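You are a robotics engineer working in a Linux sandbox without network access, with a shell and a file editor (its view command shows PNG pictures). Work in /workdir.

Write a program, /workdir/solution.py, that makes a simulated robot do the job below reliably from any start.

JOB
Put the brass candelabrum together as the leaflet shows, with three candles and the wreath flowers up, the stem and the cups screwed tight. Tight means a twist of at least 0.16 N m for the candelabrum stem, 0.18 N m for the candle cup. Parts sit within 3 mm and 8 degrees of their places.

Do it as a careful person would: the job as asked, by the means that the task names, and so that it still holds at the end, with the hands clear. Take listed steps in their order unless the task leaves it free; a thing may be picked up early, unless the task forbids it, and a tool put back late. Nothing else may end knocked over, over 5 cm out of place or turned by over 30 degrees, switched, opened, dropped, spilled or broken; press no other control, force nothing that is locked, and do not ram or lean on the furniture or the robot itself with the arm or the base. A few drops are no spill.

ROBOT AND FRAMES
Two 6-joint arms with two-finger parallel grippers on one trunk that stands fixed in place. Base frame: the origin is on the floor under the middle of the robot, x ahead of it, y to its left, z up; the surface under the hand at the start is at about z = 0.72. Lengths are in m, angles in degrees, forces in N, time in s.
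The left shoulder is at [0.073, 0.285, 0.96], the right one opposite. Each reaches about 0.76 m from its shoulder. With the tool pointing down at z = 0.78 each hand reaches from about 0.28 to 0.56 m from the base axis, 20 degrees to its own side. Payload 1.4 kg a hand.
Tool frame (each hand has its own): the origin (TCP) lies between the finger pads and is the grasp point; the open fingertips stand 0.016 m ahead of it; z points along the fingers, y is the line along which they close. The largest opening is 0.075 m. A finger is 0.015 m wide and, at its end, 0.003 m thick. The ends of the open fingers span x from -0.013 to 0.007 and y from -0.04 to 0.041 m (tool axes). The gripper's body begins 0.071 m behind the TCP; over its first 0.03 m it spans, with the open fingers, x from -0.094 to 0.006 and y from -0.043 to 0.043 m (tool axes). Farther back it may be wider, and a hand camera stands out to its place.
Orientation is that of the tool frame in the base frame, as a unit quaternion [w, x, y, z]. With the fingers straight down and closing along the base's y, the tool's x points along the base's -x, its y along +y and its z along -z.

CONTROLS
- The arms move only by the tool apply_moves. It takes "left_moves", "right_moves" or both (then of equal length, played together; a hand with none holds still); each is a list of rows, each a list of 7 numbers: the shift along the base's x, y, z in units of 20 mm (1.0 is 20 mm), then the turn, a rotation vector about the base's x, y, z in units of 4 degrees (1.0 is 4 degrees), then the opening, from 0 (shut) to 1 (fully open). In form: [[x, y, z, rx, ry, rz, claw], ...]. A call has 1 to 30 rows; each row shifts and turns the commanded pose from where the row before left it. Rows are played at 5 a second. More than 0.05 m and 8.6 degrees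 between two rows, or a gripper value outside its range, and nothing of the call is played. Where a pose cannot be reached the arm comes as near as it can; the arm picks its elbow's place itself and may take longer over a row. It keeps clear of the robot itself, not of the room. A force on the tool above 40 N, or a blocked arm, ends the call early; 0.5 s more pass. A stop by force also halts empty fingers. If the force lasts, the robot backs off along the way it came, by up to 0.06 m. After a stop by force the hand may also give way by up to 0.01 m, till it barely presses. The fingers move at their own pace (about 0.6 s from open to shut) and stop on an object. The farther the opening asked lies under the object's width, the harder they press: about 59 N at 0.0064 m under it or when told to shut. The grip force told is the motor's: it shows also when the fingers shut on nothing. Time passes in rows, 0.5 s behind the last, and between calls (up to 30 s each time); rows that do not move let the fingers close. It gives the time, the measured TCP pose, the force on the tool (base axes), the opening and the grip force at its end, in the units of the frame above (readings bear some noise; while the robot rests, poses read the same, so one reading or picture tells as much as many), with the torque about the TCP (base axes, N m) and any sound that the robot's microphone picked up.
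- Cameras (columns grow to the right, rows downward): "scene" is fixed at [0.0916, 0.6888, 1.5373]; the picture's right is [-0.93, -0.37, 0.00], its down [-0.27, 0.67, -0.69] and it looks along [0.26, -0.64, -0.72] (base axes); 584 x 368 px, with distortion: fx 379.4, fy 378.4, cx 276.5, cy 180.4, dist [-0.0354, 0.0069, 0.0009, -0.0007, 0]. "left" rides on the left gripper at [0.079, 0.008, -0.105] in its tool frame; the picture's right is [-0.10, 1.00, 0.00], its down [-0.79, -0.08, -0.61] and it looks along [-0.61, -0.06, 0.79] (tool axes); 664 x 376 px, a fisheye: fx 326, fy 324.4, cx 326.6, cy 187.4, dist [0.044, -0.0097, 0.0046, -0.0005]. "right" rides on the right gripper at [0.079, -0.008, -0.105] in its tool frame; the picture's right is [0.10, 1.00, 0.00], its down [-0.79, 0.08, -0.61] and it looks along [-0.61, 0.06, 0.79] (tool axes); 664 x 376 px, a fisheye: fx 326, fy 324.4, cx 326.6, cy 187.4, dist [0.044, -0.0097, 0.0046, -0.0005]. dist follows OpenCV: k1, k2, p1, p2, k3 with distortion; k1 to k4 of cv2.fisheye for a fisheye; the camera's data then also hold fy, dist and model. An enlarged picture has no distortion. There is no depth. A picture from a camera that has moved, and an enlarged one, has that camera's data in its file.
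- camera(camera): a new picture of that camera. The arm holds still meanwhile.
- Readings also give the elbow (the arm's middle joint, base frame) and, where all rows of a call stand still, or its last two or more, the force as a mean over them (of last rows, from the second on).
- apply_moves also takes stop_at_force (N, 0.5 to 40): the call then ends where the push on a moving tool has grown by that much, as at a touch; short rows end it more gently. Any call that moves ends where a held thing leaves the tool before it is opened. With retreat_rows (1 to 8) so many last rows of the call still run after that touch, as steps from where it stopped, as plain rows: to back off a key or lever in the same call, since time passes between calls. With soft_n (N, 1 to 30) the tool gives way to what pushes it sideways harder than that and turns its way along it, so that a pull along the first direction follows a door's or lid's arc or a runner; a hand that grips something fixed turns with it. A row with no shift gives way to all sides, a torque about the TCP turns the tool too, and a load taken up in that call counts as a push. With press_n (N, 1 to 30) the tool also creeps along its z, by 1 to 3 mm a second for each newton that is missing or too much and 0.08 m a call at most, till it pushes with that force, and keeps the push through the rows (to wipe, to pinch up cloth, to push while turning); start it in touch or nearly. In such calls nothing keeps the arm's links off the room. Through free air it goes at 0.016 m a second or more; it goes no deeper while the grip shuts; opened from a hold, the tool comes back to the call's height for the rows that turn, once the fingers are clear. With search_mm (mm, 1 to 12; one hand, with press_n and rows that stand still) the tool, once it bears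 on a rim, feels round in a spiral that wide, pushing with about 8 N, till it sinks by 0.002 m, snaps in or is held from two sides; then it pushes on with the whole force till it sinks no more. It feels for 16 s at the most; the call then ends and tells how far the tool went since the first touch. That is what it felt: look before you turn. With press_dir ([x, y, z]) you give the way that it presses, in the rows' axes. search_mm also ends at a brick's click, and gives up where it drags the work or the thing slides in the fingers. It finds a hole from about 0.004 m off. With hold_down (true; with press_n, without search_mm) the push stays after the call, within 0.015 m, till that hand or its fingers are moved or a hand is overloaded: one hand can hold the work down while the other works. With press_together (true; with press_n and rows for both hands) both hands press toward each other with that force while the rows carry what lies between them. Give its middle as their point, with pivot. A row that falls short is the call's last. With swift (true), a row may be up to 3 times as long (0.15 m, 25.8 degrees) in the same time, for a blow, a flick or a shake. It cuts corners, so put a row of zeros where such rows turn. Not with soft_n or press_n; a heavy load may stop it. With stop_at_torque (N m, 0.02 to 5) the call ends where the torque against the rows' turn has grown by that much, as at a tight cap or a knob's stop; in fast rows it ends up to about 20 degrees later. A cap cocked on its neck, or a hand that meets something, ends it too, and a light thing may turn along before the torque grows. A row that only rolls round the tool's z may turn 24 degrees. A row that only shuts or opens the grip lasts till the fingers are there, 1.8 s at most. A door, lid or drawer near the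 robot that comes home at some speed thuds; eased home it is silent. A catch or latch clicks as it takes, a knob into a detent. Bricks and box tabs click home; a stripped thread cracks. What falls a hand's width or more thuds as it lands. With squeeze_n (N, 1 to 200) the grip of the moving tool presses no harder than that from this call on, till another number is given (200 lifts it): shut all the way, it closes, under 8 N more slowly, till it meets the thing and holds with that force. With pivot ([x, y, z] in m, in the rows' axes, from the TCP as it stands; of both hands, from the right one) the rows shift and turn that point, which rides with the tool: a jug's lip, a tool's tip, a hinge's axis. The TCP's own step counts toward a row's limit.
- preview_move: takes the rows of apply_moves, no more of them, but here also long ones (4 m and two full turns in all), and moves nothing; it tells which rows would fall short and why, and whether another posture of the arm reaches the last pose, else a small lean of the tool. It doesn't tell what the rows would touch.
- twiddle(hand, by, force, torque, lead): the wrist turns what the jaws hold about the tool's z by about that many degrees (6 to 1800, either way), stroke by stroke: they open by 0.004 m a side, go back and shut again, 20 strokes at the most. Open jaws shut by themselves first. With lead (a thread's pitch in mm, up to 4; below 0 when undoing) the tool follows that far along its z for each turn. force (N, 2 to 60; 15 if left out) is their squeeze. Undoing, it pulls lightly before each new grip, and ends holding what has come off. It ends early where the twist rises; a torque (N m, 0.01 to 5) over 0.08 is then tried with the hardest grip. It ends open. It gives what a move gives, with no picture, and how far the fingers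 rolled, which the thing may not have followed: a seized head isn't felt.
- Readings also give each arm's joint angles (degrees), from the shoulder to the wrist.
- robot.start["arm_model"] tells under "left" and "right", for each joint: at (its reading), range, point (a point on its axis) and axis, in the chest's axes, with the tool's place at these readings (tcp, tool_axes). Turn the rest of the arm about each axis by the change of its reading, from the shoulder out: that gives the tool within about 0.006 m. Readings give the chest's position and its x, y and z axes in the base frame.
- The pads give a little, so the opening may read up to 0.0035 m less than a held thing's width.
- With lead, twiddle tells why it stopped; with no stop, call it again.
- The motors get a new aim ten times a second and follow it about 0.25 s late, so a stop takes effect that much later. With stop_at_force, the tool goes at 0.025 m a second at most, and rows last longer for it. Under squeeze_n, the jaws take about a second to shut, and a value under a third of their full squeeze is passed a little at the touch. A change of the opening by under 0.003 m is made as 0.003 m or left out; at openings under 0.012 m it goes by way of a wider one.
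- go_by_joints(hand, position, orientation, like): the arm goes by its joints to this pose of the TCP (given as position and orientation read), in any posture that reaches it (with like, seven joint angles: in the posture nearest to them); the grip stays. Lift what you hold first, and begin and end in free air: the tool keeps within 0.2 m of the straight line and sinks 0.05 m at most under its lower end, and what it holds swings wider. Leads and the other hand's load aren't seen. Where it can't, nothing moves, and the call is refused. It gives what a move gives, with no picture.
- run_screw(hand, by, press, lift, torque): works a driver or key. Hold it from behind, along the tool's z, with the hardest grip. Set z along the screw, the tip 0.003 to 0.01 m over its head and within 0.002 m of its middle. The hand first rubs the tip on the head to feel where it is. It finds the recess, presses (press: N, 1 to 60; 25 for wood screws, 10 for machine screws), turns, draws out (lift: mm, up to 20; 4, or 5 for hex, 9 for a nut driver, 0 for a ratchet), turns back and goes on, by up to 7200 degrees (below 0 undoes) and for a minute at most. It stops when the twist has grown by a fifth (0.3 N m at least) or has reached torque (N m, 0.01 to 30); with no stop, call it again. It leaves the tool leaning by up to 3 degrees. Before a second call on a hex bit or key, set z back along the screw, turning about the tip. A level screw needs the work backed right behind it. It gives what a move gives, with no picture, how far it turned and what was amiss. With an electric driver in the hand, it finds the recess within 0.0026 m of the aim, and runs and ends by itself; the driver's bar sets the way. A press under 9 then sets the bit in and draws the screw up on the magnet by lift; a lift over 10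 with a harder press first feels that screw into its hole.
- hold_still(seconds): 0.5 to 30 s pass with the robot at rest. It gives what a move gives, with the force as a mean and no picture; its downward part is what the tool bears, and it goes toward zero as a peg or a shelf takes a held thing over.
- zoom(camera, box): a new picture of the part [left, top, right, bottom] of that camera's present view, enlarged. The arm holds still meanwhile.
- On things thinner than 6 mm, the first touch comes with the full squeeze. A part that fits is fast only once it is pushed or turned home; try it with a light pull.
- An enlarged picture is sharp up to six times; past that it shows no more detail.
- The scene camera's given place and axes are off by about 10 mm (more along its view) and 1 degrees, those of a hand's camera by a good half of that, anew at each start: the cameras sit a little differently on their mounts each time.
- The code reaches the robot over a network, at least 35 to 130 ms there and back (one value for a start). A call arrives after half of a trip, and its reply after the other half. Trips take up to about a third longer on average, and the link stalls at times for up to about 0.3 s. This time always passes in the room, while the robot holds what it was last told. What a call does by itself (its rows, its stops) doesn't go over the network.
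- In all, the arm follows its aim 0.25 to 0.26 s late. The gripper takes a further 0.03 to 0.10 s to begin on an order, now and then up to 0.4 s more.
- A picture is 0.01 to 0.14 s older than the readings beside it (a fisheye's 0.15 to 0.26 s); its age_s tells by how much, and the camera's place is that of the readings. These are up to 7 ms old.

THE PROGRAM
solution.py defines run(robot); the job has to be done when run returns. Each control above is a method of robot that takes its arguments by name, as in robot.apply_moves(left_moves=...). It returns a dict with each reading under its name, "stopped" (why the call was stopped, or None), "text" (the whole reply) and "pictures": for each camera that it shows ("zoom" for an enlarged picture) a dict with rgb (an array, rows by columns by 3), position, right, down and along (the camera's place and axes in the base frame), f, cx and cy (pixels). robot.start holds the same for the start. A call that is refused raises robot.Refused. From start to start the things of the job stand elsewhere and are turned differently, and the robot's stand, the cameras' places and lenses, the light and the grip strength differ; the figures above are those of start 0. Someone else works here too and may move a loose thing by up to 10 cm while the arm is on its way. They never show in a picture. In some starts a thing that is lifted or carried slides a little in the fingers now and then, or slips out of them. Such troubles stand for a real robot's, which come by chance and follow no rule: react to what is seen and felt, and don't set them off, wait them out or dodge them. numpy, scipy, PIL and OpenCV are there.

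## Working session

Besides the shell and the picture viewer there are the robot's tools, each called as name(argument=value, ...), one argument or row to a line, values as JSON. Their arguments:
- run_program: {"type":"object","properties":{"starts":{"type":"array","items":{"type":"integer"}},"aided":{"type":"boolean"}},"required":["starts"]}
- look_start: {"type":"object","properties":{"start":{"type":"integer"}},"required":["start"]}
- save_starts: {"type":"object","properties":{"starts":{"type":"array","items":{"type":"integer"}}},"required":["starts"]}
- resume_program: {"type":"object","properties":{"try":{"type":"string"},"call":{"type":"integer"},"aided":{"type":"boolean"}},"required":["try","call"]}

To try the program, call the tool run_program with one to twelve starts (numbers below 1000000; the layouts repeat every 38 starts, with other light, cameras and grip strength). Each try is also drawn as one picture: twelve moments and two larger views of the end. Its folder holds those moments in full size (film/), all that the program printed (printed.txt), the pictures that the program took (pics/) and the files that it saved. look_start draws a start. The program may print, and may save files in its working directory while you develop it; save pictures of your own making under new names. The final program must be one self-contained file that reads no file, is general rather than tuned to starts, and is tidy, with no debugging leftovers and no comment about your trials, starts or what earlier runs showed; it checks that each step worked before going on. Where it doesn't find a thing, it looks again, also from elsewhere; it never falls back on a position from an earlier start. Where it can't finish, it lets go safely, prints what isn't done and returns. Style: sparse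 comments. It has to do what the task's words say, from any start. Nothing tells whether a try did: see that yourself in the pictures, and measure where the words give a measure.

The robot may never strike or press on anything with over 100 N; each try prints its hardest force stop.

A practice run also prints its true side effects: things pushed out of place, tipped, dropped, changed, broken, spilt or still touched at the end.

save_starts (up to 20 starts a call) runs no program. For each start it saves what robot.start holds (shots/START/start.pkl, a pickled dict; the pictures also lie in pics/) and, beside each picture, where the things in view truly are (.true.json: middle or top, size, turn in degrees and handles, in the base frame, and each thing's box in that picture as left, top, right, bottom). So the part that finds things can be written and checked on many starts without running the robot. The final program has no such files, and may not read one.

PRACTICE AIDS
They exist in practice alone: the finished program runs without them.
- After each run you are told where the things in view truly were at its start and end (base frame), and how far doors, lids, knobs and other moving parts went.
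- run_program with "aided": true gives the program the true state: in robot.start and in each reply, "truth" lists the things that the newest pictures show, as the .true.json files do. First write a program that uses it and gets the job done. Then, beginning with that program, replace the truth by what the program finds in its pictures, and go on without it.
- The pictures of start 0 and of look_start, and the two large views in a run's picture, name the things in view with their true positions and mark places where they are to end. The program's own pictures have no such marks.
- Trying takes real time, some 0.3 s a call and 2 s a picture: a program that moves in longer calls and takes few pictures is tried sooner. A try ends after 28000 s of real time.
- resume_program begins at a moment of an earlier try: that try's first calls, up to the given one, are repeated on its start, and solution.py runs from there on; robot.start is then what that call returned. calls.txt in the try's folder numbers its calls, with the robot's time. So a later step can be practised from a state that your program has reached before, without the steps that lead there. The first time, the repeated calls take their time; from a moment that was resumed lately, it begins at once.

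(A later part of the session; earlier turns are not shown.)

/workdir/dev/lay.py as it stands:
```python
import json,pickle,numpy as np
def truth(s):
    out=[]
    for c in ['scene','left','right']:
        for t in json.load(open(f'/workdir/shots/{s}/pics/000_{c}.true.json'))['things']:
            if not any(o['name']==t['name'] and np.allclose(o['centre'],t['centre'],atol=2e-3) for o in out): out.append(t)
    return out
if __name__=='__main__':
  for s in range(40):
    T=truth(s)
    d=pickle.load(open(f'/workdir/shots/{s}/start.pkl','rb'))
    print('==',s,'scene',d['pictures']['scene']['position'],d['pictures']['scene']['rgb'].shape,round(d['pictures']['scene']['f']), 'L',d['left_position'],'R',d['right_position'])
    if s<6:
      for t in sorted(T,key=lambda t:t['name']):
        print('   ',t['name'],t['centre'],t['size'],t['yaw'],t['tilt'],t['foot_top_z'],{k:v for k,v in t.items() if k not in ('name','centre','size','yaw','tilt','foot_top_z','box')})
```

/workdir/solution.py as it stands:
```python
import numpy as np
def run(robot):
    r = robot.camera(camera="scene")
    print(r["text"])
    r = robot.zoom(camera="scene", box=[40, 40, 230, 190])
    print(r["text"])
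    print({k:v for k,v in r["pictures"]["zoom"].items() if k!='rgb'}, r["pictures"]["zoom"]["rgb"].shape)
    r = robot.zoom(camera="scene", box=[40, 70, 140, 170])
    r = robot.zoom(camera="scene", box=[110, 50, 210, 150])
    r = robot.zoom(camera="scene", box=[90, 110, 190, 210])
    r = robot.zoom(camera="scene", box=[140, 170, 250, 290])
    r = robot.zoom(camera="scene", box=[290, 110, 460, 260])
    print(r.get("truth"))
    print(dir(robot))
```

```bash
cd /workdir; ls -R runs/004_start1; cat runs/004_start1/calls.txt; head -c 2500 runs/004_start1/printed.txt
```

```text
runs/004_start1:
calls.txt
film
film.png
pics
printed.txt
solution.py

runs/004_start1/film:
00_0s.png
01_0s.png
02_0s.png
03_0s.png
04_0s.png
05_0s.png
06_0s.png
07_0s.png
08_0s.png
09_1s.png
10_1s.png
11_1s.png

runs/004_start1/pics:
000_left.json
000_left.png
000_right.json
000_right.png
000_scene.json
000_scene.png
001_scene.json
001_scene.png
002_zoom.json
002_zoom.png
003_zoom.json
003_zoom.png
004_zoom.json
004_zoom.png
005_zoom.json
005_zoom.png
006_zoom.json
006_zoom.png
007_zoom.json
007_zoom.png
1 0.1 s camera
2 0.2 s zoom
3 0.3 s zoom
4 0.4 s zoom
5 0.5 s zoom
6 0.6 s zoom
7 0.7 s zoom
taken
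2.44 times; it has an f, cx and cy of its own
{'position': array([0.1489, 0.199 , 1.8168]), 'right': array([-0.5688, -0.8225,  0.    ]), 'down': array([-0.789 ,  0.5457, -0.2822]), 'along': array([ 0.2321, -0.1605, -0.9593]), 'f': 994.8, 'cx': 640.9, 'cy': 348.6, 'age_s': 0.102} (372, 584, 3)
[{'name': 'candelabrum foot', 'centre': [0.232, 0.021, 0.738], 'size': [0.124, 0.124, 0.036], 'yaw': 5.0, 'tilt': 0, 'foot_top_z': [0.72, 0.756]}, {'name': 'box wreath', 'centre': [0.407, 0.115, 0.73], 'size': [0.12, 0.12, 0.021], 'yaw': -168.0, 'tilt': 0, 'foot_top_z': [0.72, 0.741]}, {'name': 'cross arm', 'centre': [0.447, 0.319, 0.771], 'size': [0.198, 0.026, 0.062], 'yaw': -17.0, 'tilt': 0, 'foot_top_z': [0.74, 0.802]}, {'name': 'drip pan', 'centre': [0.406, -0.298, 0.726], 'size': [0.054, 0.051, 0.012], 'yaw': -157.0, 'tilt': 0, 'foot_top_z': [0.72, 0.732]}, {'name': 'table candle', 'centre': [0.498, -0.189, 0.783], 'size': [0.022, 0.022, 0.115], 'yaw': -82.0, 'tilt': 0, 'foot_top_z': [0.726, 0.841]}, {'name': 'drip pan', 'centre': [0.236, -0.103, 0.726], 'size': [0.054, 0.051, 0.012], 'yaw': 114.0, 'tilt': 0, 'foot_top_z': [0.72, 0.732]}, {'name': 'table candle', 'centre': [0.508, -0.263, 0.783], 'size': [0.022, 0.022, 0.115], 'yaw': -82.0, 'tilt': 0, 'foot_top_z': [0.726, 0.841]}, {'name': 'drip pan', 'centre': [0.241, -0.301, 0.726], 'size': [0.054, 0.051, 0.012], 'yaw': -116.0, 'tilt': 0, 'foot_top_z': [0.72, 0.732]}, {'name': 'table candle', 'centre': [0.519, -0.337, 0.783], 'size': [0.022, 0.022, 0.115], 'yaw': -82.0, 'tilt': 0, 'foot_top_z': [0.726, 0.841]}, {'name': 'candelabrum stem', 'centre': [0.278, 0.26, 0.734], 'size': [0.029, 0.029, 0.104], 'yaw': 150.0, 'tilt': 90, 'foot_top_z': [0.72, 0.749]}, {'name': 'candle cup', 'centre': [0.226, -0.218, 0.734], 'size': [0.029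, 0.029, 0.036], 'yaw': -113.0, 'tilt': 90, 'foot_top_z': [0.72, 0.749]}, {'name': 'candle cup', 'centre': [0.232, -0.409, 0.734], 'size': [0.029, 0.029, 0.036], 'yaw': 61.0, 'tilt': 90, 'foot_top_z': [0.72, 0.749]}, {'name': 'candle cup', 'centre': [0.456, -0.412, 0.734], 'size': [0.029, 0.029, 0.036], 'yaw': -166.0, 'tilt': 90, 'foot_top_z': [0.72, 0.749]}, {'name': 'drip pan board', 'centre': [0.31, -0.295, 0.731], 'size': [0.23, 0.05, 0.022], 'yaw': -90.0, 'tilt': 0, 'foot_top_z': [0.72, 0.742]}, {'name': 'candle block', 'centre': [0.508, -0.263, 0.733], 'size': [0.21, 0.05, 0.026], 'yaw': -82.0, 'tilt': 0, 'foot_top_z': [0.72, 0.746]}, {'name': 'rattle leaflet', 'centre': [0.6
```

View /workdir/runs/004_start1/pics/002_zoom.png

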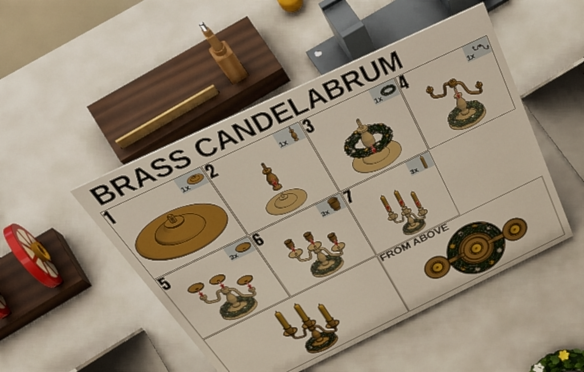

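View /workdir/runs/004_start1/film.png

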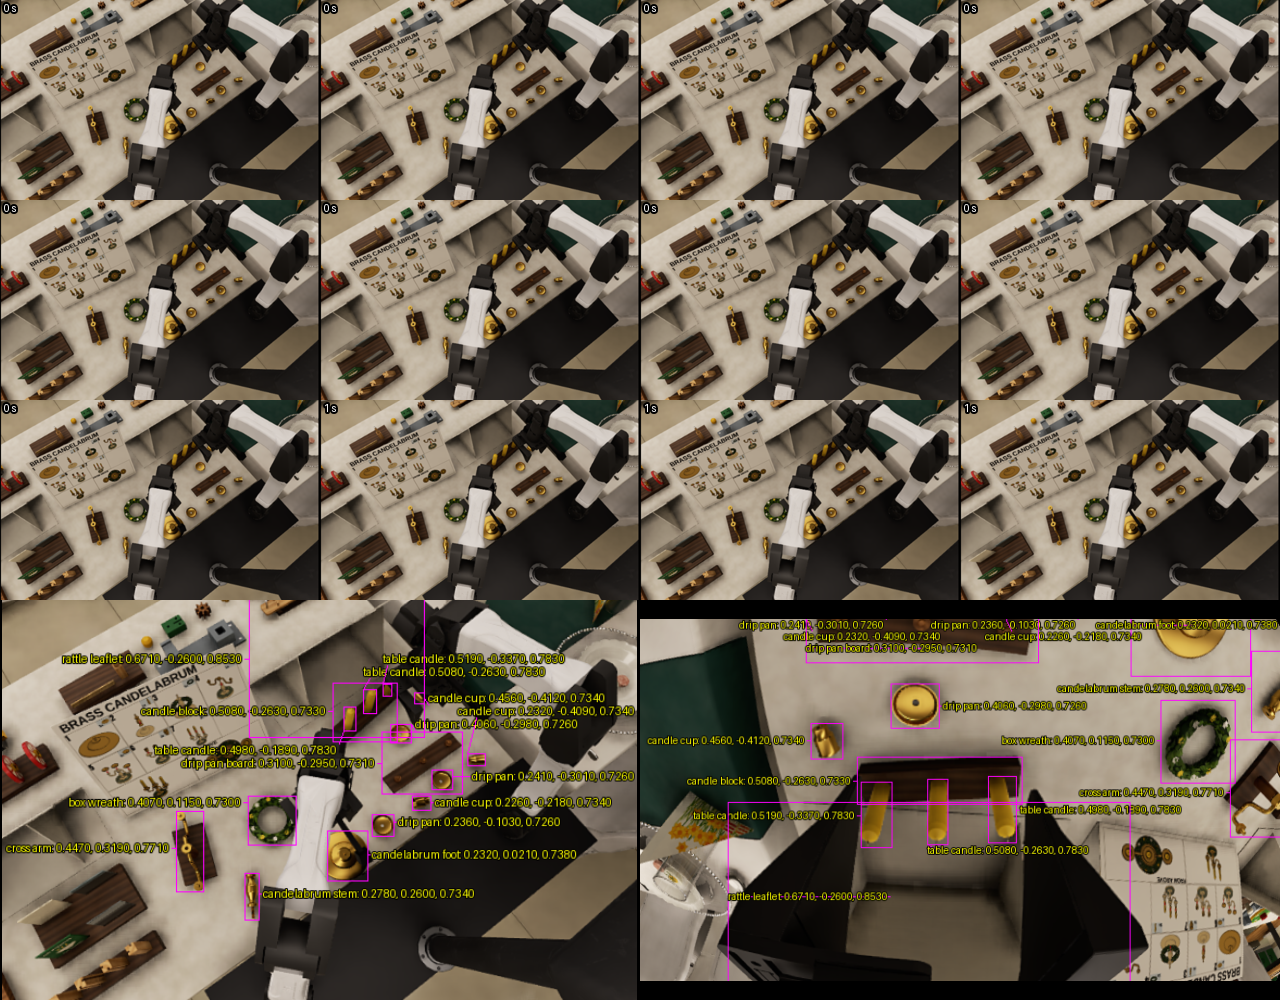

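```bash
cd /workdir; cat > dev/kin0.py <<'E'
import pickle,numpy as np
from scipy.spatial.transform import Rotation as Rot
np.set_printoptions(precision=4,suppress=True,linewidth=150)
for s in [0,1,7]:
  d=pickle.load(open(f'/workdir/shots/{s}/start.pkl','rb'))
  for h in ['left','right']:
    m=d['arm_model'][h]
    P=np.array(m['point']);A=np.array(m['axis']);q=np.radians(m['at'])
    tcp=np.array(m['tcp']);Rt=np.array(m['tool_axes']).T
    # undo all joints
    R=np.eye(3);t=np.zeros(3)
    print(s,h)
    for i in range(7):
        if i==2: continue
        p=R@P[i]+t;a=R@A[i]
        print('  ',i,p,a)
        Ri=Rot.from_rotvec(-a/np.linalg.norm(a)*q[i]).as_matrix()
        R=Ri@R;t=Ri@(t-p)+p
    print('  tcp',R@tcp+t);print(R@Rt)
  print(d['chest position'],d['chest axes'])
E
python3 dev/kin0.py | head -48
python3 - <<'E'
import sys; sys.path.insert(0,'/workdir/dev')
from lay import truth
import numpy as np
from collections import defaultdict
D=defaultdict(list)
for s in range(40):
    T=truth(s)
    for t in T: D[t['name']].append(t['centre']+[t['yaw'],t['tilt'],t['foot_top_z'][0]]+t['size'])
np.set_printoptions(precision=3,suppress=True,linewidth=170)
for k,v in D.items():
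    v=np.array(v); print(k,len(v)); print('  ',v.min(0)); print('  ',v.max(0))
E
```

```text
0 left
   0 [ 0.06    0.3    -0.0409] [ 0.  0. -1.]
   1 [0.08 0.3  0.  ] [0.0001 1.     0.    ]
   3 [0.0801 0.3    0.264 ] [ 0.0001  1.     -0.    ]
   4 [0.0201 0.2999 0.509 ] [ 0.0001  1.     -0.    ]
   5 [-0.0194  0.3     0.5829] [-1.      0.      0.0002]
   6 [0.0201 0.2647 0.5829] [-0.      1.     -0.0001]
  tcp [0.0641 0.1337 0.5829]
[[ 1.      0.0002  0.    ]
 [ 0.      0.0001 -1.    ]
 [-0.0002  1.      0.0001]]
0 right
   0 [ 0.06   -0.3    -0.0409] [0. 0. 1.]
   1 [ 0.08 -0.3   0.  ] [-0.  1.  0.]
   3 [ 0.08  -0.3    0.264] [-0.  1. -0.]
   4 [ 0.02   -0.2999  0.5089] [-0.  1.  0.]
   5 [-0.0195 -0.3     0.5829] [1. 0. 0.]
   6 [ 0.02   -0.2646  0.5829] [0.     1.     0.0001]
  tcp [ 0.064  -0.1336  0.5829]
[[ 1.      0.0001  0.    ]
 [-0.      0.0001  1.    ]
 [ 0.0001 -1.      0.0001]]
[-0.0001, -0.0, 0.96] [[1.0, -0.0004, 0.0], [0.0004, 1.0, 0.0], [0.0, 0.0, 1.0]]
1 left
   0 [ 0.06    0.3    -0.0409] [ 0.  0. -1.]
   1 [0.08   0.2999 0.    ] [0.0001 1.     0.    ]
   3 [0.08  0.3   0.264] [ 0.0001  1.     -0.    ]
   4 [0.02  0.3   0.509] [ 0.0001  1.     -0.    ]
   5 [-0.0195  0.3     0.5831] [-1.      0.0002 -0.0001]
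   6 [0.0199 0.2648 0.5831] [ 0.0001  1.     -0.    ]
  tcp [0.064  0.1338 0.5831]
[[ 1.     -0.0002 -0.0001]
 [-0.0001 -0.0001 -1.    ]
 [ 0.0002  1.      0.    ]]
1 right
   0 [ 0.06   -0.3    -0.0409] [0. 0. 1.]
   1 [ 0.08 -0.3   0.  ] [0. 1. 0.]
   3 [ 0.08   -0.3     0.2641] [0. 1. 0.]
   4 [ 0.0201 -0.3     0.509 ] [0. 1. 0.]
   5 [-0.0193 -0.3     0.583 ] [ 1. -0. -0.]
   6 [ 0.0201 -0.2646  0.583 ] [-0.  1.  0.]
  tcp [ 0.0641 -0.1337  0.5831]
[[ 1.  0. -0.]
 [ 0.  0.  1.]
 [ 0. -1.  0.]]
[0.0001, -0.0001, 0.9601] [[1.0, -0.0004, 0.0], [0.0004, 1.0, 0.0], [0.0, 0.0, 1.0]]
7 left
   0 [ 0.06    0.3    -0.0409] [ 0.  0. -1.]
candelabrum foot 40
   [   0.232   -0.137    0.738 -155.       0.       0.72     0.124    0.124    0.036]
   [  0.561   0.238   0.738 179.      0.      0.72    0.124   0.124   0.036]
box wreath 40
   [   0.259    0.054    0.73  -175.       0.       0.72     0.12     0.12     0.021]
   [  0.659   0.335   0.73  165.      0.      0.72    0.12    0.12    0.021]
cross arm 40
   [  0.349   0.234   0.771 -39.      0.      0.74    0.198   0.026   0.062]
   [ 0.561  0.578  0.771 32.     0.     0.74   0.198  0.026  0.062]
drip pan 120
   [   0.21    -0.523    0.726 -178.       0.       0.711    0.054    0.051    0.012]
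   [  0.623   0.148   0.735 176.     24.      0.728   0.054   0.051   0.012]
table candle 120
   [   0.402   -0.45     0.783 -104.       0.       0.726    0.022    0.022    0.115]
   [  0.632   0.041   0.783 -68.      0.      0.726   0.022   0.022   0.115]
candelabrum stem 40
   [   0.236   -0.03     0.734 -177.      90.       0.72     0.029    0.029    0.104]
   [  0.581   0.457   0.734 163.     90.      0.72    0.029   0.029   0.104]
candle cup 120
   [   0.218   -0.467    0.734 -177.      90.       0.72     0.029    0.029    0.036]
   [  0.642   0.25    0.734 180.     90.      0.72    0.029   0.029   0.036]
drip pan board 36
   [   0.281   -0.345    0.731 -124.       0.       0.72     0.23     0.05     0.022]
   [  0.46   -0.095   0.731 -69.      0.      0.72    0.23    0.05    0.022]
candle block 34
   [   0.404   -0.363    0.733 -104.       0.       0.72     0.21     0.05     0.026]
   [  0.618  -0.033   0.733 -76.      0.      0.72    0.21    0.05    0.026]
rattle leaflet 12
   [ 0.671 -0.31   0.853 90.     0.     0.72   0.42   0.193  0.265]
   [ 0.721 -0.11   0.853 90.     0.     0.72   0.42   0.193  0.265]
branch stand 18
   [   0.349    0.234    0.759 -129.       0.       0.72     0.08     0.14     0.078]
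   [  0.56    0.518   0.759 -61.      0.      0.72    0.08    0.14    0.078]
candelabrum leaflet 3
   [  0.655   0.265   0.853 -90.      0.      0.72    0.42    0.193   0.265]
   [  0.7     0.35    0.853 -79.      0.      0.72    0.42    0.193   0.265]
fork 7
   [ 0.195 -0.651  0.766  0.     0.     0.76   0.195  0.025  0.012]
   [ 0.246 -0.451  0.766  0.     0.     0.76   0.195  0.025  0.012]
soup plate 4
   [   0.238   -0.848    0.784 -109.       0.       0.764    0.216    0.205    0.04 ]
   [   0.288   -0.698    0.784 -109.       0.       0.764    0.216    0.205    0.04 ]
glass charger plate 3
   [  0.24   -0.75    0.77  -50.      0.      0.76    0.334   0.318   0.021]
   [  0.29   -0.7     0.77  -50.      0.      0.76    0.334   0.318   0.021]
grooved post 2
   [0.37  0.47  0.784 0.    0.    0.726 0.02  0.02  0.116]
   [ 0.37   0.53   0.784 90.     0.     0.726  0.02   0.02   0.116]
side pane 1
   [  0.472   0.488   0.775 -90.      2.      0.726   0.085   0.003   0.098]
   [  0.472   0.488   0.775 -90.      2.      0.726   0.085   0.003   0.098]
```

```bash
cd /workdir; cat > dev/plotlay.py <<'E'
import sys; sys.path.insert(0,'/workdir/dev')
from lay import truth
import numpy as np, cv2
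def draw(s,S=230):
    W,H=int(1.3*S),int(0.75*S)
    im=np.full((H,W,3),255,np.uint8)
    P=lambda x,y:(int((0.68-y)*S),int((0.8-x)*S))
    for x in [0.2,0.4,0.6]: cv2.line(im,P(x,-1),P(x,1),(225,225,225))
    for y in [-0.3,0,0.3]: cv2.line(im,P(0,y),P(1,y),(225,225,225))
    col={'candelabrum foot':(0,160,220),'box wreath':(0,150,0),'cross arm':(200,0,0),'drip pan':(0,0,255),'table candle':(0,200,200),'candelabrum stem':(200,0,200),'candle cup':(0,0,0)}
    for t in truth(s):
        c=t['centre'];sz=t['size'];a=np.radians(t['yaw']);n=t['name']
        k=col.get(n,(130,130,130))
        if n in('candelabrum foot','box wreath','drip pan','table candle'):
            cv2.circle(im,P(c[0],c[1]),int(sz[0]/2*S),k,-1 if (n=='drip pan' and (t['tilt']>3 or c[2]>0.728)) else 1)
        else:
            if t['tilt']==90: sz=[sz[2],sz[0]]
            u=np.array([np.cos(a),np.sin(a)]);v=np.array([-u[1],u[0]])
            pts=[P(*(np.array(c[:2])+i*u*sz[0]/2+j*v*sz[1]/2)) for i,j in[(1,1),(1,-1),(-1,-1),(-1,1)]]
            cv2.polylines(im,[np.array(pts)],True,k)
    cv2.putText(im,str(s),(3,15),0,0.5,(0,0,0)); cv2.rectangle(im,(0,0),(W-1,H-1),(0,0,0))
    return im
ims=[draw(s) for s in range(40)]
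cv2.imwrite('pics/lay.png',np.vstack([np.hstack(ims[i:i+5]) for i in range(0,40,5)]))
E
python3 dev/plotlay.py
```

```text
(no output)
```

View /workdir/pics/lay.png

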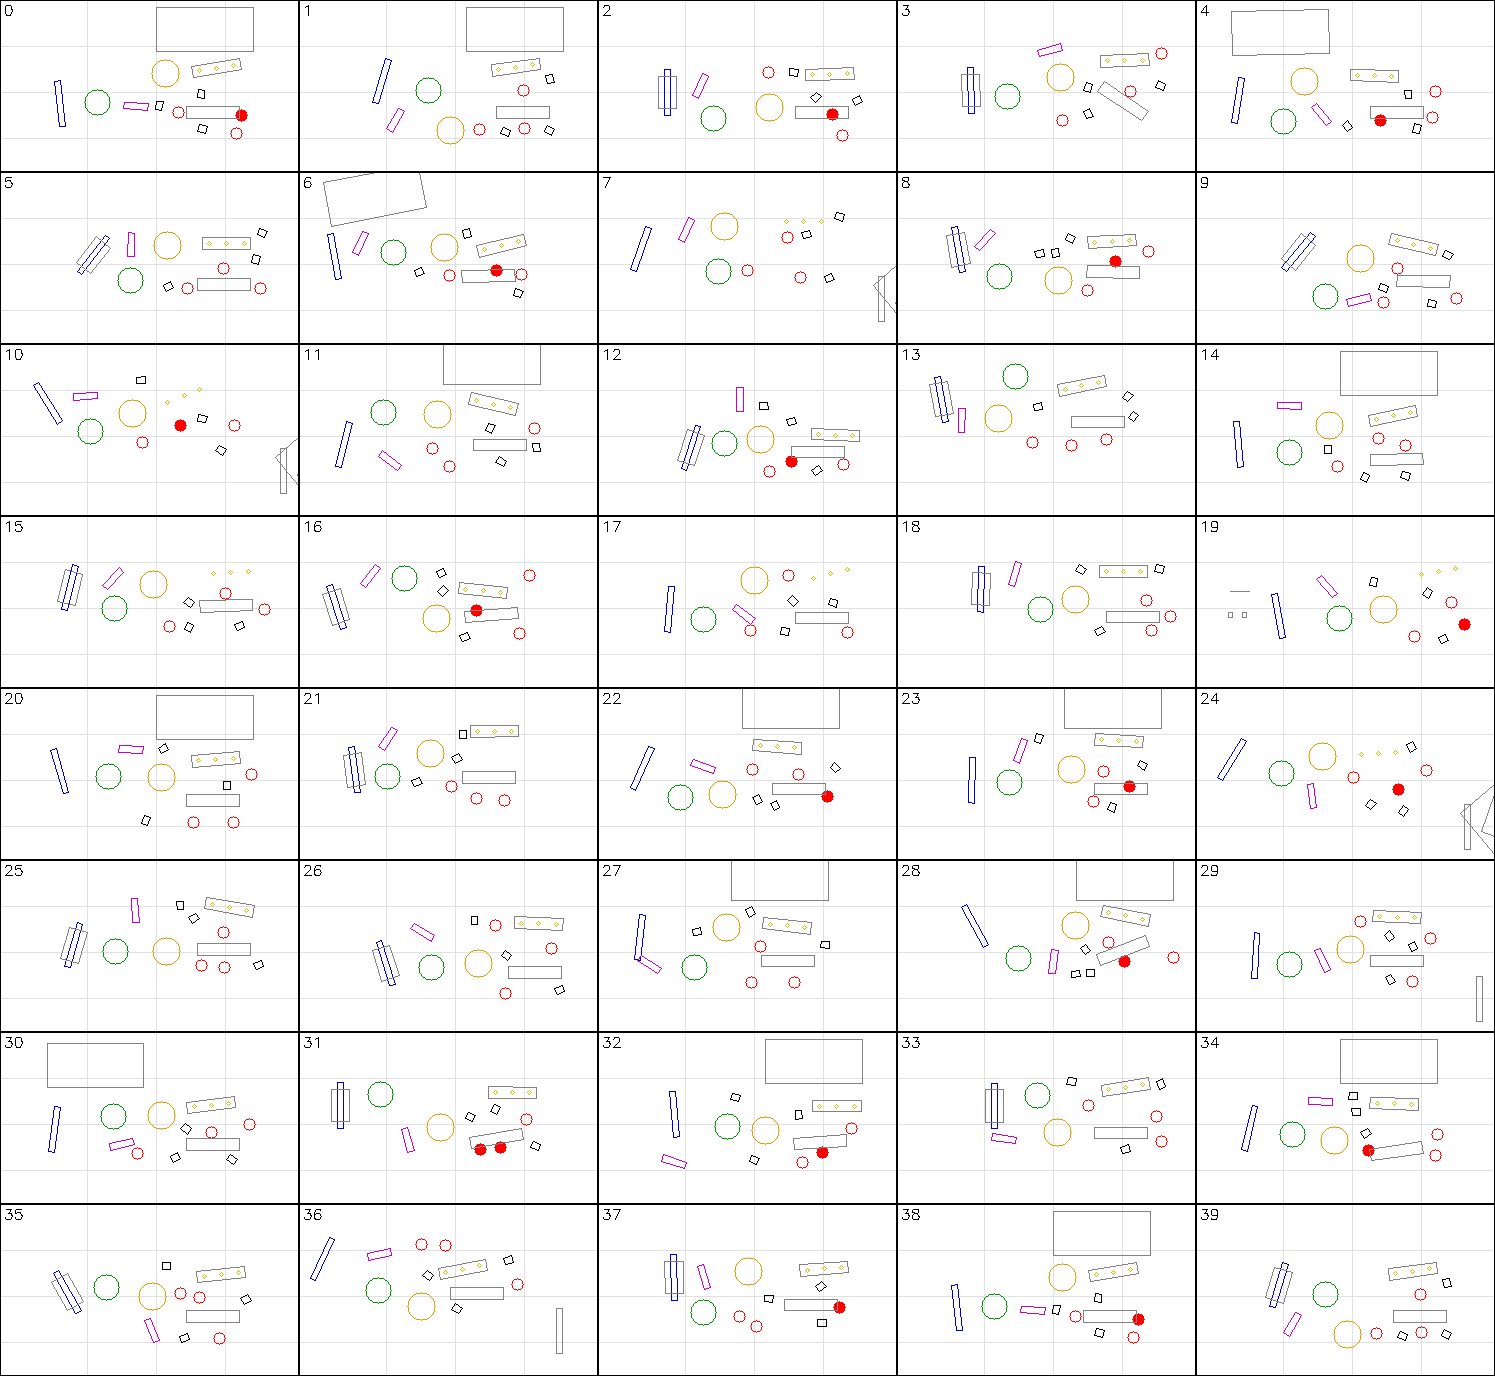

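```bash
cd /workdir; cat > dev/kin.py <<'E'
import numpy as np
from scipy.spatial.transform import Rotation as Rot
np.set_printoptions(precision=4,suppress=True,linewidth=150)
LO=np.radians([-148,-88,2,-88,2,-118.]);HI=np.radians([173,118,175,88,178,118.])
def chain(h):
    s=1 if h=='left' else -1
    P=np.array([[0.06,.3*s,0.96],[.08,.3*s,.96],[.08,.3*s,1.224],[.02,.3*s,1.469],[-.0195,.3*s,1.543],[.02,.2647*s,1.543]])
    A=np.array([[0,0,-s],[0,1,0],[0,1,0],[0,1,0],[-s,0,0],[0,1,0.]])
    return P,A,np.array([.064,.1337*s,1.543]),np.array([[1,0,0],[0,0,s],[0,-s,0.]]).T
def rv(v): return Rot.from_rotvec(v).as_matrix()
def fk(h,q,full=False):
    P,A,t0,R0=chain(h);R=np.eye(3);t=np.zeros(3);ps=[];As=[]
    for i in range(6):
        p=R@P[i]+t;a=R@A[i];ps.append(p);As.append(a)
        Ri=rv(a*q[i]);R=Ri@R;t=Ri@(t-p)+p
    if full: return R@t0+t,R@R0,np.array(ps),np.array(As)
    return R@t0+t,R@R0
def ik(h,p,R,q0,it=40):
    q=np.array(q0,float)
    for _ in range(it):
        t,Rr,ps,As=fk(h,q,True)
        e=np.r_[p-t,0.2*Rot.from_matrix(R@Rr.T).as_rotvec()]
        if np.abs(e).max()<1e-5: break
        J=np.vstack([np.cross(As,t-ps).T,0.2*As.T])
        dq=J.T@np.linalg.solve(J@J.T+1e-5*np.eye(6),e)
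        dq*=min(1,0.4/np.abs(dq).max())
        q=np.clip(q+dq,LO,HI)
    return q,np.linalg.norm(e)
def down(yaw=0,pitch=0,roll=0):
    # pitch>0: fingers lean toward the tool's -x (away from camera side)
    D=np.array([[-1,0,0],[0,1,0],[0,0,-1.]])
    return rv([0,0,np.radians(yaw)])@rv([0,-np.radians(pitch),0])@rv([np.radians(roll),0,0])@D
def quat(q): return Rot.from_quat([q[1],q[2],q[3],q[0]]).as_matrix()
if __name__=='__main__':
    print(fk('left',np.radians([47.93, 24.51, 75.67, 79.29, 90.46, 47.6])))
    print(fk('right',np.radians([10.34, 6.3, 87.21, 86.72, 89.85, 10.27])))
    q0=np.radians([10.34, 6.3, 87.21, 86.72, 89.85, 0])
    for pitch in [-45,-30,-15,0,15,30,45,60,90]:
        print('pitch',pitch)
        for z in [0.735,0.8,0.86,0.92,1.0]:
            ok=[r for r in np.arange(0.1,0.85,0.02) if ik('right',np.array([0.06+r,-0.3,z]),down(0,pitch),q0)[1]<1e-3]
            print('   z',z,(round(ok[0],2),round(ok[-1],2)) if ok else None)
E
python3 dev/kin.py | sed 's/np.float64//g'
```

```text
(array([0.2739, 0.0165, 0.9751]), array([[-0.9999,  0.0057,  0.0122],
       [ 0.0057,  1.    , -0.0015],
       [-0.0122, -0.0014, -0.9999]]))
(array([ 0.3073, -0.2465,  1.0272]), array([[-1.    , -0.0012, -0.0044],
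       [-0.0012,  1.    ,  0.0019],
       [ 0.0044,  0.0019, -1.    ]]))
pitch -45
   z 0.735 ((0.1), (0.28))
   z 0.8 ((0.1), (0.26))
   z 0.86 ((0.1), (0.22))
   z 0.92 ((0.1), (0.14))
   z 1.0 None
pitch -30
   z 0.735 ((0.1), (0.36))
   z 0.8 ((0.1), (0.34))
   z 0.86 ((0.1), (0.3))
   z 0.92 ((0.1), (0.24))
   z 1.0 None
pitch -15
   z 0.735 ((0.1), (0.42))
   z 0.8 ((0.1), (0.42))
   z 0.86 ((0.1), (0.38))
   z 0.92 ((0.1), (0.34))
   z 1.0 None
pitch 0
   z 0.735 ((0.1), (0.48))
   z 0.8 ((0.1), (0.48))
   z 0.86 ((0.1), (0.46))
   z 0.92 ((0.1), (0.44))
   z 1.0 ((0.1), (0.34))
pitch 15
   z 0.735 ((0.14), (0.54))
   z 0.8 ((0.1), (0.54))
   z 0.86 ((0.1), (0.52))
   z 0.92 ((0.1), (0.5))
   z 1.0 ((0.1), (0.46))
pitch 30
   z 0.735 ((0.2), (0.6))
   z 0.8 ((0.16), (0.6))
   z 0.86 ((0.1), (0.6))
   z 0.92 ((0.1), (0.58))
   z 1.0 ((0.1), (0.54))
pitch 45
   z 0.735 ((0.24), (0.66))
   z 0.8 ((0.24), (0.66))
   z 0.86 ((0.14), (0.66))
   z 0.92 ((0.1), (0.64))
   z 1.0 ((0.1), (0.6))
pitch 60
   z 0.735 ((0.34), (0.7))
   z 0.8 ((0.3), (0.72))
   z 0.86 ((0.28), (0.72))
   z 0.92 ((0.18), (0.7))
   z 1.0 ((0.12), (0.68))
pitch 90
   z 0.735 ((0.6), (0.74))
   z 0.8 ((0.56), (0.76))
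   z 0.86 ((0.52), (0.76))
   z 0.92 ((0.44), (0.76))
   z 1.0 ((0.24), (0.76))
```

```bash
cd /workdir; cat > dev/mv0.py <<'E'
def T(robot,name):
    return [t for t in robot.start['truth'] if t['name']==name]
class Arm:
    def __init__(s,robot,h):
        s.r=robot;s.h=h;s.read(robot.start);s.cp=s.p.copy();s.cR=s.R.copy();s.g=1.0
    def read(s,d):
        h=s.h;s.d=d
        s.p=np.array(d[h+'_position']);s.R=quat(d[h+'_orientation']);s.q=np.radians(np.delete(d[h+'_joint angles'],2));s.gap=d[h+'_finger_gap'];s.f=np.array(d[h+'_contact_force'])
    def go(s,p=None,R=None,g=None,step=0.04,astep=8,hold=0,**kw):
        p=s.cp if p is None else np.array(p,float);R=s.cR if R is None else R
        if g is not None: s.g=g
        dp=p-s.cp;dr=np.degrees(Rot.from_matrix(R@s.cR.T).as_rotvec())
        n=max(1,int(np.ceil(max(np.linalg.norm(dp)/step,np.linalg.norm(dr)/astep))))
        rows=[list(dp/n/0.02)+list(dr/n/4)+[s.g]]*n+[[0]*6+[s.g]]*hold
        for i in range(0,len(rows),30):
            d=s.r.apply_moves(**{s.h+'_moves':rows[i:i+30]},**kw)
        s.cp=p;s.cR=R;s.read(d)
        print(s.h,'t',d['time'],'cmd',p,'err',(s.p-p)*1000,np.degrees(Rot.from_matrix(s.R@R.T).as_rotvec()).round(1),'f',s.f,'gap',s.gap,d['stopped'],list(d['pictures']))
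        return d
CAM={'left':np.array([0.079,0.008,-0.105]),'right':np.array([0.079,-0.008,-0.105])}
ALONG={'left':np.array([-0.61,-0.06,0.79]),'right':np.array([-0.61,0.06,0.79])}
def lookpose(h,target,dist,yaw,pitch):
    R=down(yaw,pitch)
    return np.array(target)-R@ALONG[h]*dist-R@CAM[h],R
E
cat dev/kin.py | sed '/^if __name__/,$d' > solution.py; cat dev/mv0.py >> solution.py; cat >> solution.py <<'E'
def run(robot):
    import os,sys
    print(os.getcwd(), os.path.exists('/workdir/dev/kin.py'), sys.version)
    L=Arm(robot,'left');Rr=Arm(robot,'right')
    d=L.go([0.35,0.3,0.95],down(0,0)); print(d['text'])
    L.go();L.go()
    d=L.go([0.38,0.3,0.98],down(0,30))
    robot.camera(camera='left')
    robot.zoom(camera='left',box=[200,50,460,220])
    d=L.go([0.47,0.3,0.93],down(0,35))
    robot.camera(camera='left')
    for name,yaw,pitch,dist in [('candelabrum stem',0,-25,0.2),('cross arm',0,-10,0.25),('box wreath',-20,-10,0.22),('candelabrum foot',-50,-25,0.2)]:
        t=T(robot,name)[0]
        p,R=lookpose('left',t['centre'],dist,yaw,pitch)
        L.go(p+[0,0,0.05],R)
        L.go(p,R)
        robot.camera(camera='left')
        robot.zoom(camera='left',box=[206,112,446,262])
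    L.go([0.3,0.3,0.95],down(0,0))
    for t in T(robot,'candle cup')[:2]+T(robot,'drip pan')[:1]:
        p,R=lookpose('right',t['centre'],0.2,0,-25)
        Rr.go(p+[0,0,0.05],R)
        Rr.go(p,R)
        robot.camera(camera='right')
        robot.zoom(camera='right',box=[256,142,396,232])
E
```

```text
(no output)
```

run_program(
  starts=[1],
  aided=true,
)

```text
start 1: the program ran to its end; ended at 29 s after 37 calls; force stops 0; side effects: candle taper1 is still touched; picture: runs/005_start1/film.png
truly, at the start (base frame, m): candelabrum foot middle [0.232, 0.021, 0.738], turned 5.0 degrees; box wreath middle [0.407, 0.115, 0.73], turned -168.0 degrees; cross arm middle [0.447, 0.319, 0.771], turned -17.0 degrees; drip pan middle [0.406, -0.298, 0.726], turned -157.0 degrees; table candle middle [0.498, -0.189, 0.783], turned -82.0 degrees; drip pan middle [0.236, -0.103, 0.726], turned 114.0 degrees; table candle middle [0.508, -0.263, 0.783], turned -82.0 degrees; drip pan middle [0.241, -0.301, 0.726], turned -116.0 degrees; table candle middle [0.519, -0.337, 0.783], turned -82.0 degrees; candelabrum stem middle [0.278, 0.26, 0.734], turned 150.0 degrees; candle cup middle [0.226, -0.218, 0.734], turned -113.0 degrees; candle cup middle [0.232, -0.409, 0.734], turned 61.0 degrees; candle cup middle [0.456, -0.412, 0.734], turned -166.0 degrees; drip pan board middle [0.31, -0.295, 0.731], turned -90.0 degrees; candle block middle [0.508, -0.263, 0.733], turned -82.0 degrees; rattle leaflet middle [0.671, -0.26, 0.853], turned 90.0 degrees
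truly, at the end (base frame, m): candelabrum foot middle [0.232, 0.021, 0.738], turned 5.0 degrees; box wreath middle [0.407, 0.115, 0.73], turned -168.0 degrees; cross arm middle [0.447, 0.319, 0.771], turned -17.0 degrees; drip pan middle [0.406, -0.298, 0.726], turned -157.0 degrees; table candle middle [0.498, -0.189, 0.783], turned -82.0 degrees; drip pan middle [0.236, -0.103, 0.726], turned 114.0 degrees; table candle middle [0.512, -0.264, 0.784], turned -81.0 degrees; drip pan middle [0.241, -0.301, 0.726], turned -116.0 degrees; table candle middle [0.519, -0.337, 0.783], turned -82.0 degrees; candelabrum stem middle [0.278, 0.26, 0.734], turned 150.0 degrees; candle cup middle [0.248, -0.171, 0.735], turned 151.0 degrees; candle cup middle [0.232, -0.409, 0.734], turned 61.0 degrees; candle cup middle [0.456, -0.412, 0.734], turned -166.0 degrees; drip pan board middle [0.31, -0.295, 0.731], turned -90.0 degrees; candle block middle [0.509, -0.263, 0.733], turned -82.0 degrees; branch stand middle [0.447, 0.319, 0.759], turned -107.0 degrees
0.0, 89.4, 76.4, 89.5, 5.7]
right_elbow: [0.144, -0.292, 1.2162]
left joints allow a turn about the tool's z of: [120.0, -120.0]
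chest position: [0.0001, -0.0001, 0.9601]
chest axes: [[1.0, 0.0, 0.0], [0.0, 1.0, 0.0], [0.0, 0.0, 1.0]]
left t 2.8 cmd [0.35 0.3  0.95] err [-3.7 -4.4  1.9] [-0.1 -0.7  0.3] f [-3.9 -0.9 -0.9] gap 0.075 None []
left t 3.6 cmd [0.35 0.3  0.95] err [-3.7 -4.4  1.9] [-0.1 -0.7  0.3] f [-2.9 -0.7 -1.9] gap 0.075 None []
left t 5.0 cmd [0.38 0.3  0.98] err [ 1.1 -2.7  0.5] [-0.1  0.5  0.1] f [ 5.1 -0.7  2.9] gap 0.075 None []
left t 6.3 cmd [0.47 0.3  0.93] err [-6.1  1.1 -1.4] [-0.1  0.6  0.2] f [-5.2 -0.9 -1.4] gap 0.075 None []
left t 8.7 cmd [0.2614 0.264  0.8502] err [ 4.0725  2.1    -0.4069] [ 0.3 -1.5 -0.2] f [-0.8  0.6  0.9] gap 0.075 None []
left t 9.7 cmd [0.2614 0.264  0.8002] err [3.1725 1.4    4.2931] [ 0.3 -0.7 -0.3] f [0.1 0.3 2.4] gap 0.075 None []
left t 11.5 cmd [0.3907 0.326  0.9249] err [-2.7791 -2.4     0.9421] [-0.4 -0.2  0.2] f [-7.1 -0.6 -1.1] gap 0.075 None []
left t 12.5 cmd [0.3907 0.326  0.8749] err [ 0.1209 -1.8     3.9421] [-0.4 -0.6  0.2] f [1.1 0.  1.9] gap 0.075 None []
left t 14.3 cmd [0.3689 0.1344 0.8573] err [ 0.978   1.307  -0.1402] [ 0.1 -0.6 -0.3] f [-8.5  4.7 -0.7] gap 0.075 None []
left t 15.3 cmd [0.3689 0.1344 0.8073] err [ 2.878  -1.293   4.8598] [-0.1 -0.9 -0.4] f [ 2.2 -0.3  1.7] gap 0.075 None []
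left t 17.1 cmd [0.2244 0.0363 0.8542] err [-0.1116  1.4336  1.9931] [-0.4 -0.8  0.3] f [-5.1  7.8 -0.4] gap 0.075 None []
left t 18.1 cmd [0.2244 0.0363 0.8042] err [ 1.2884 -1.5664  6.1931] [-0.4 -0.8  0.2] f [-2.   2.   2.2] gap 0.075 None []
left t 20.5 cmd [0.3  0.3  0.95] err [-1.3  0.3 -4.1] [0.5 0.6 0.3] f [ 3.1 -1.  -0.9] gap 0.075 None []
right t 22.1 cmd [ 0.2094 -0.222   0.8502] err [ 3.8725 -2.5    -1.0069] [-0.1 -0.5  0.5] f [ 3.2 -1.4  1.4] gap 0.075 None []
right t 23.1 cmd [ 0.2094 -0.222   0.8002] err [ 2.1725 -2.2    -0.1069] [-0.1 -0.6  0.4] f [ 1.  -0.1  2.1] gap 0.075 None []
right t 24.9 cmd [ 0.2154 -0.413   0.8502] err [-5.9275  2.4    -3.2069] [ 0.4  0.3 -0.3] f [-2.1  1.3 -0.8] gap 0.075 None []
right t 25.9 cmd [ 0.2154 -0.413   0.8002] err [ 2.6725 -1.1     4.7931] [ 0.1 -0.5 -0.2] f [0.4 0.  1.2] gap 0.075 None []
right t 27.9 cmd [ 0.3894 -0.302   0.8422] err [-0.7275 -4.9     0.8931] [-0.1 -0.5  0.4] f [-9.1  0.3  0.7] gap 0.075 None []
right t 28.9 cmd [ 0.3894 -0.302   0.7922] err [-0.8275 -3.1     6.6931] [-0.  -0.2  0.4] f [-1.6 -0.4  2.8] gap 0.075 None []
```

```bash
cd /workdir; head -3 runs/005_start1/printed.txt; ls runs/005_start1/pics | grep png | tr '\n' ' '; cat > dev/sheet.py <<'E'
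import sys,cv2,numpy as np,glob
def sheet(files,out,cols=2,w=None):
    ims=[cv2.imread(f) for f in files]
    W=w or max(i.shape[1] for i in ims)
    ims=[cv2.resize(i,(W,int(i.shape[0]*W/i.shape[1])),interpolation=cv2.INTER_AREA if W<i.shape[1] else cv2.INTER_CUBIC) for i in ims]
    H=max(i.shape[0] for i in ims)
    ims=[cv2.copyMakeBorder(i,0,H-i.shape[0],0,0,cv2.BORDER_CONSTANT) for i in ims]
    for i,f in zip(ims,files): cv2.putText(i,f.split('/')[-1][:-4],(3,14),0,0.45,(255,0,255),1)
    while len(ims)%cols: ims.append(np.zeros_like(ims[0]))
    cv2.imwrite(out,np.vstack([np.hstack(ims[i:i+cols]) for i in range(0,len(ims),cols)]))
if __name__=='__main__':
    # sheet.py run cols width nums...
    d=sorted(glob.glob(f'/workdir/runs/{sys.argv[1]}*'))[-1]
    fs=[]
    for n in sys.argv[4:]:
        fs+=sorted(glob.glob(f'{d}/pics/{int(n):03d}_*.png')) if n.isdigit() else sorted(glob.glob(f'{d}/{n}'))
    sheet(fs,'/workdir/pics/s.png',int(sys.argv[2]),int(sys.argv[3]) or None)
E
python3 dev/sheet.py 005 2 0 1 2 3 4 5 6 7 8
```

```text
/workdir/runs/005_start1 True 3.13.15 (main, Aug  5 2026, 12:25:43) [GCC 15.3.0]
left t 2.0 cmd [0.35 0.3  0.95] err [-3.6 -4.7  1.8] [-0.1 -0.6  0.3] f [-3.9 -0.4 -1.9] gap 0.075 None []
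time: 2.0
000_left.png 000_right.png 000_scene.png 005_left.png 007_zoom.png 009_left.png 012_left.png 013_zoom.png 017_left.png 018_zoom.png 021_left.png 022_zoom.png 026_left.png 027_zoom.png 032_right.png 033_zoom.png 036_right.png 037_zoom.png 041_right.png 042_zoom.png 
```

View /workdir/pics/s.png

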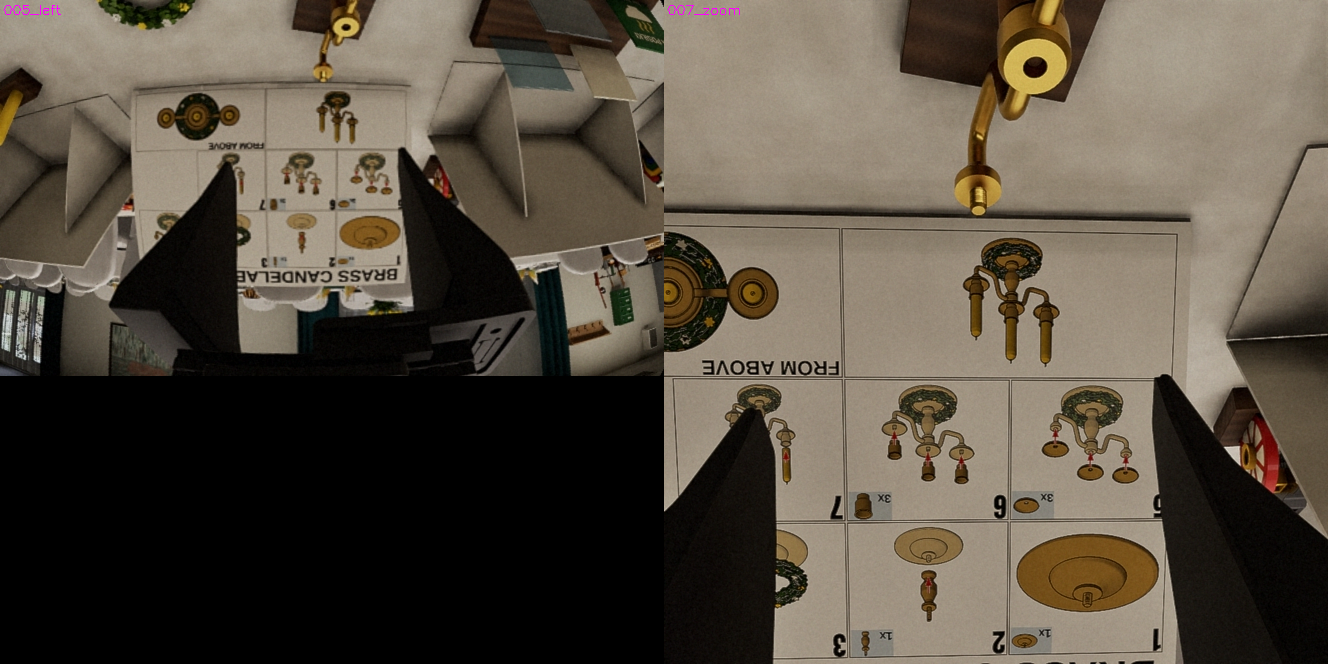

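```bash
cd /workdir; python3 dev/sheet.py 005 3 500 13 18 22 27 33 37 42 12 32
```

```text
(no output)
```

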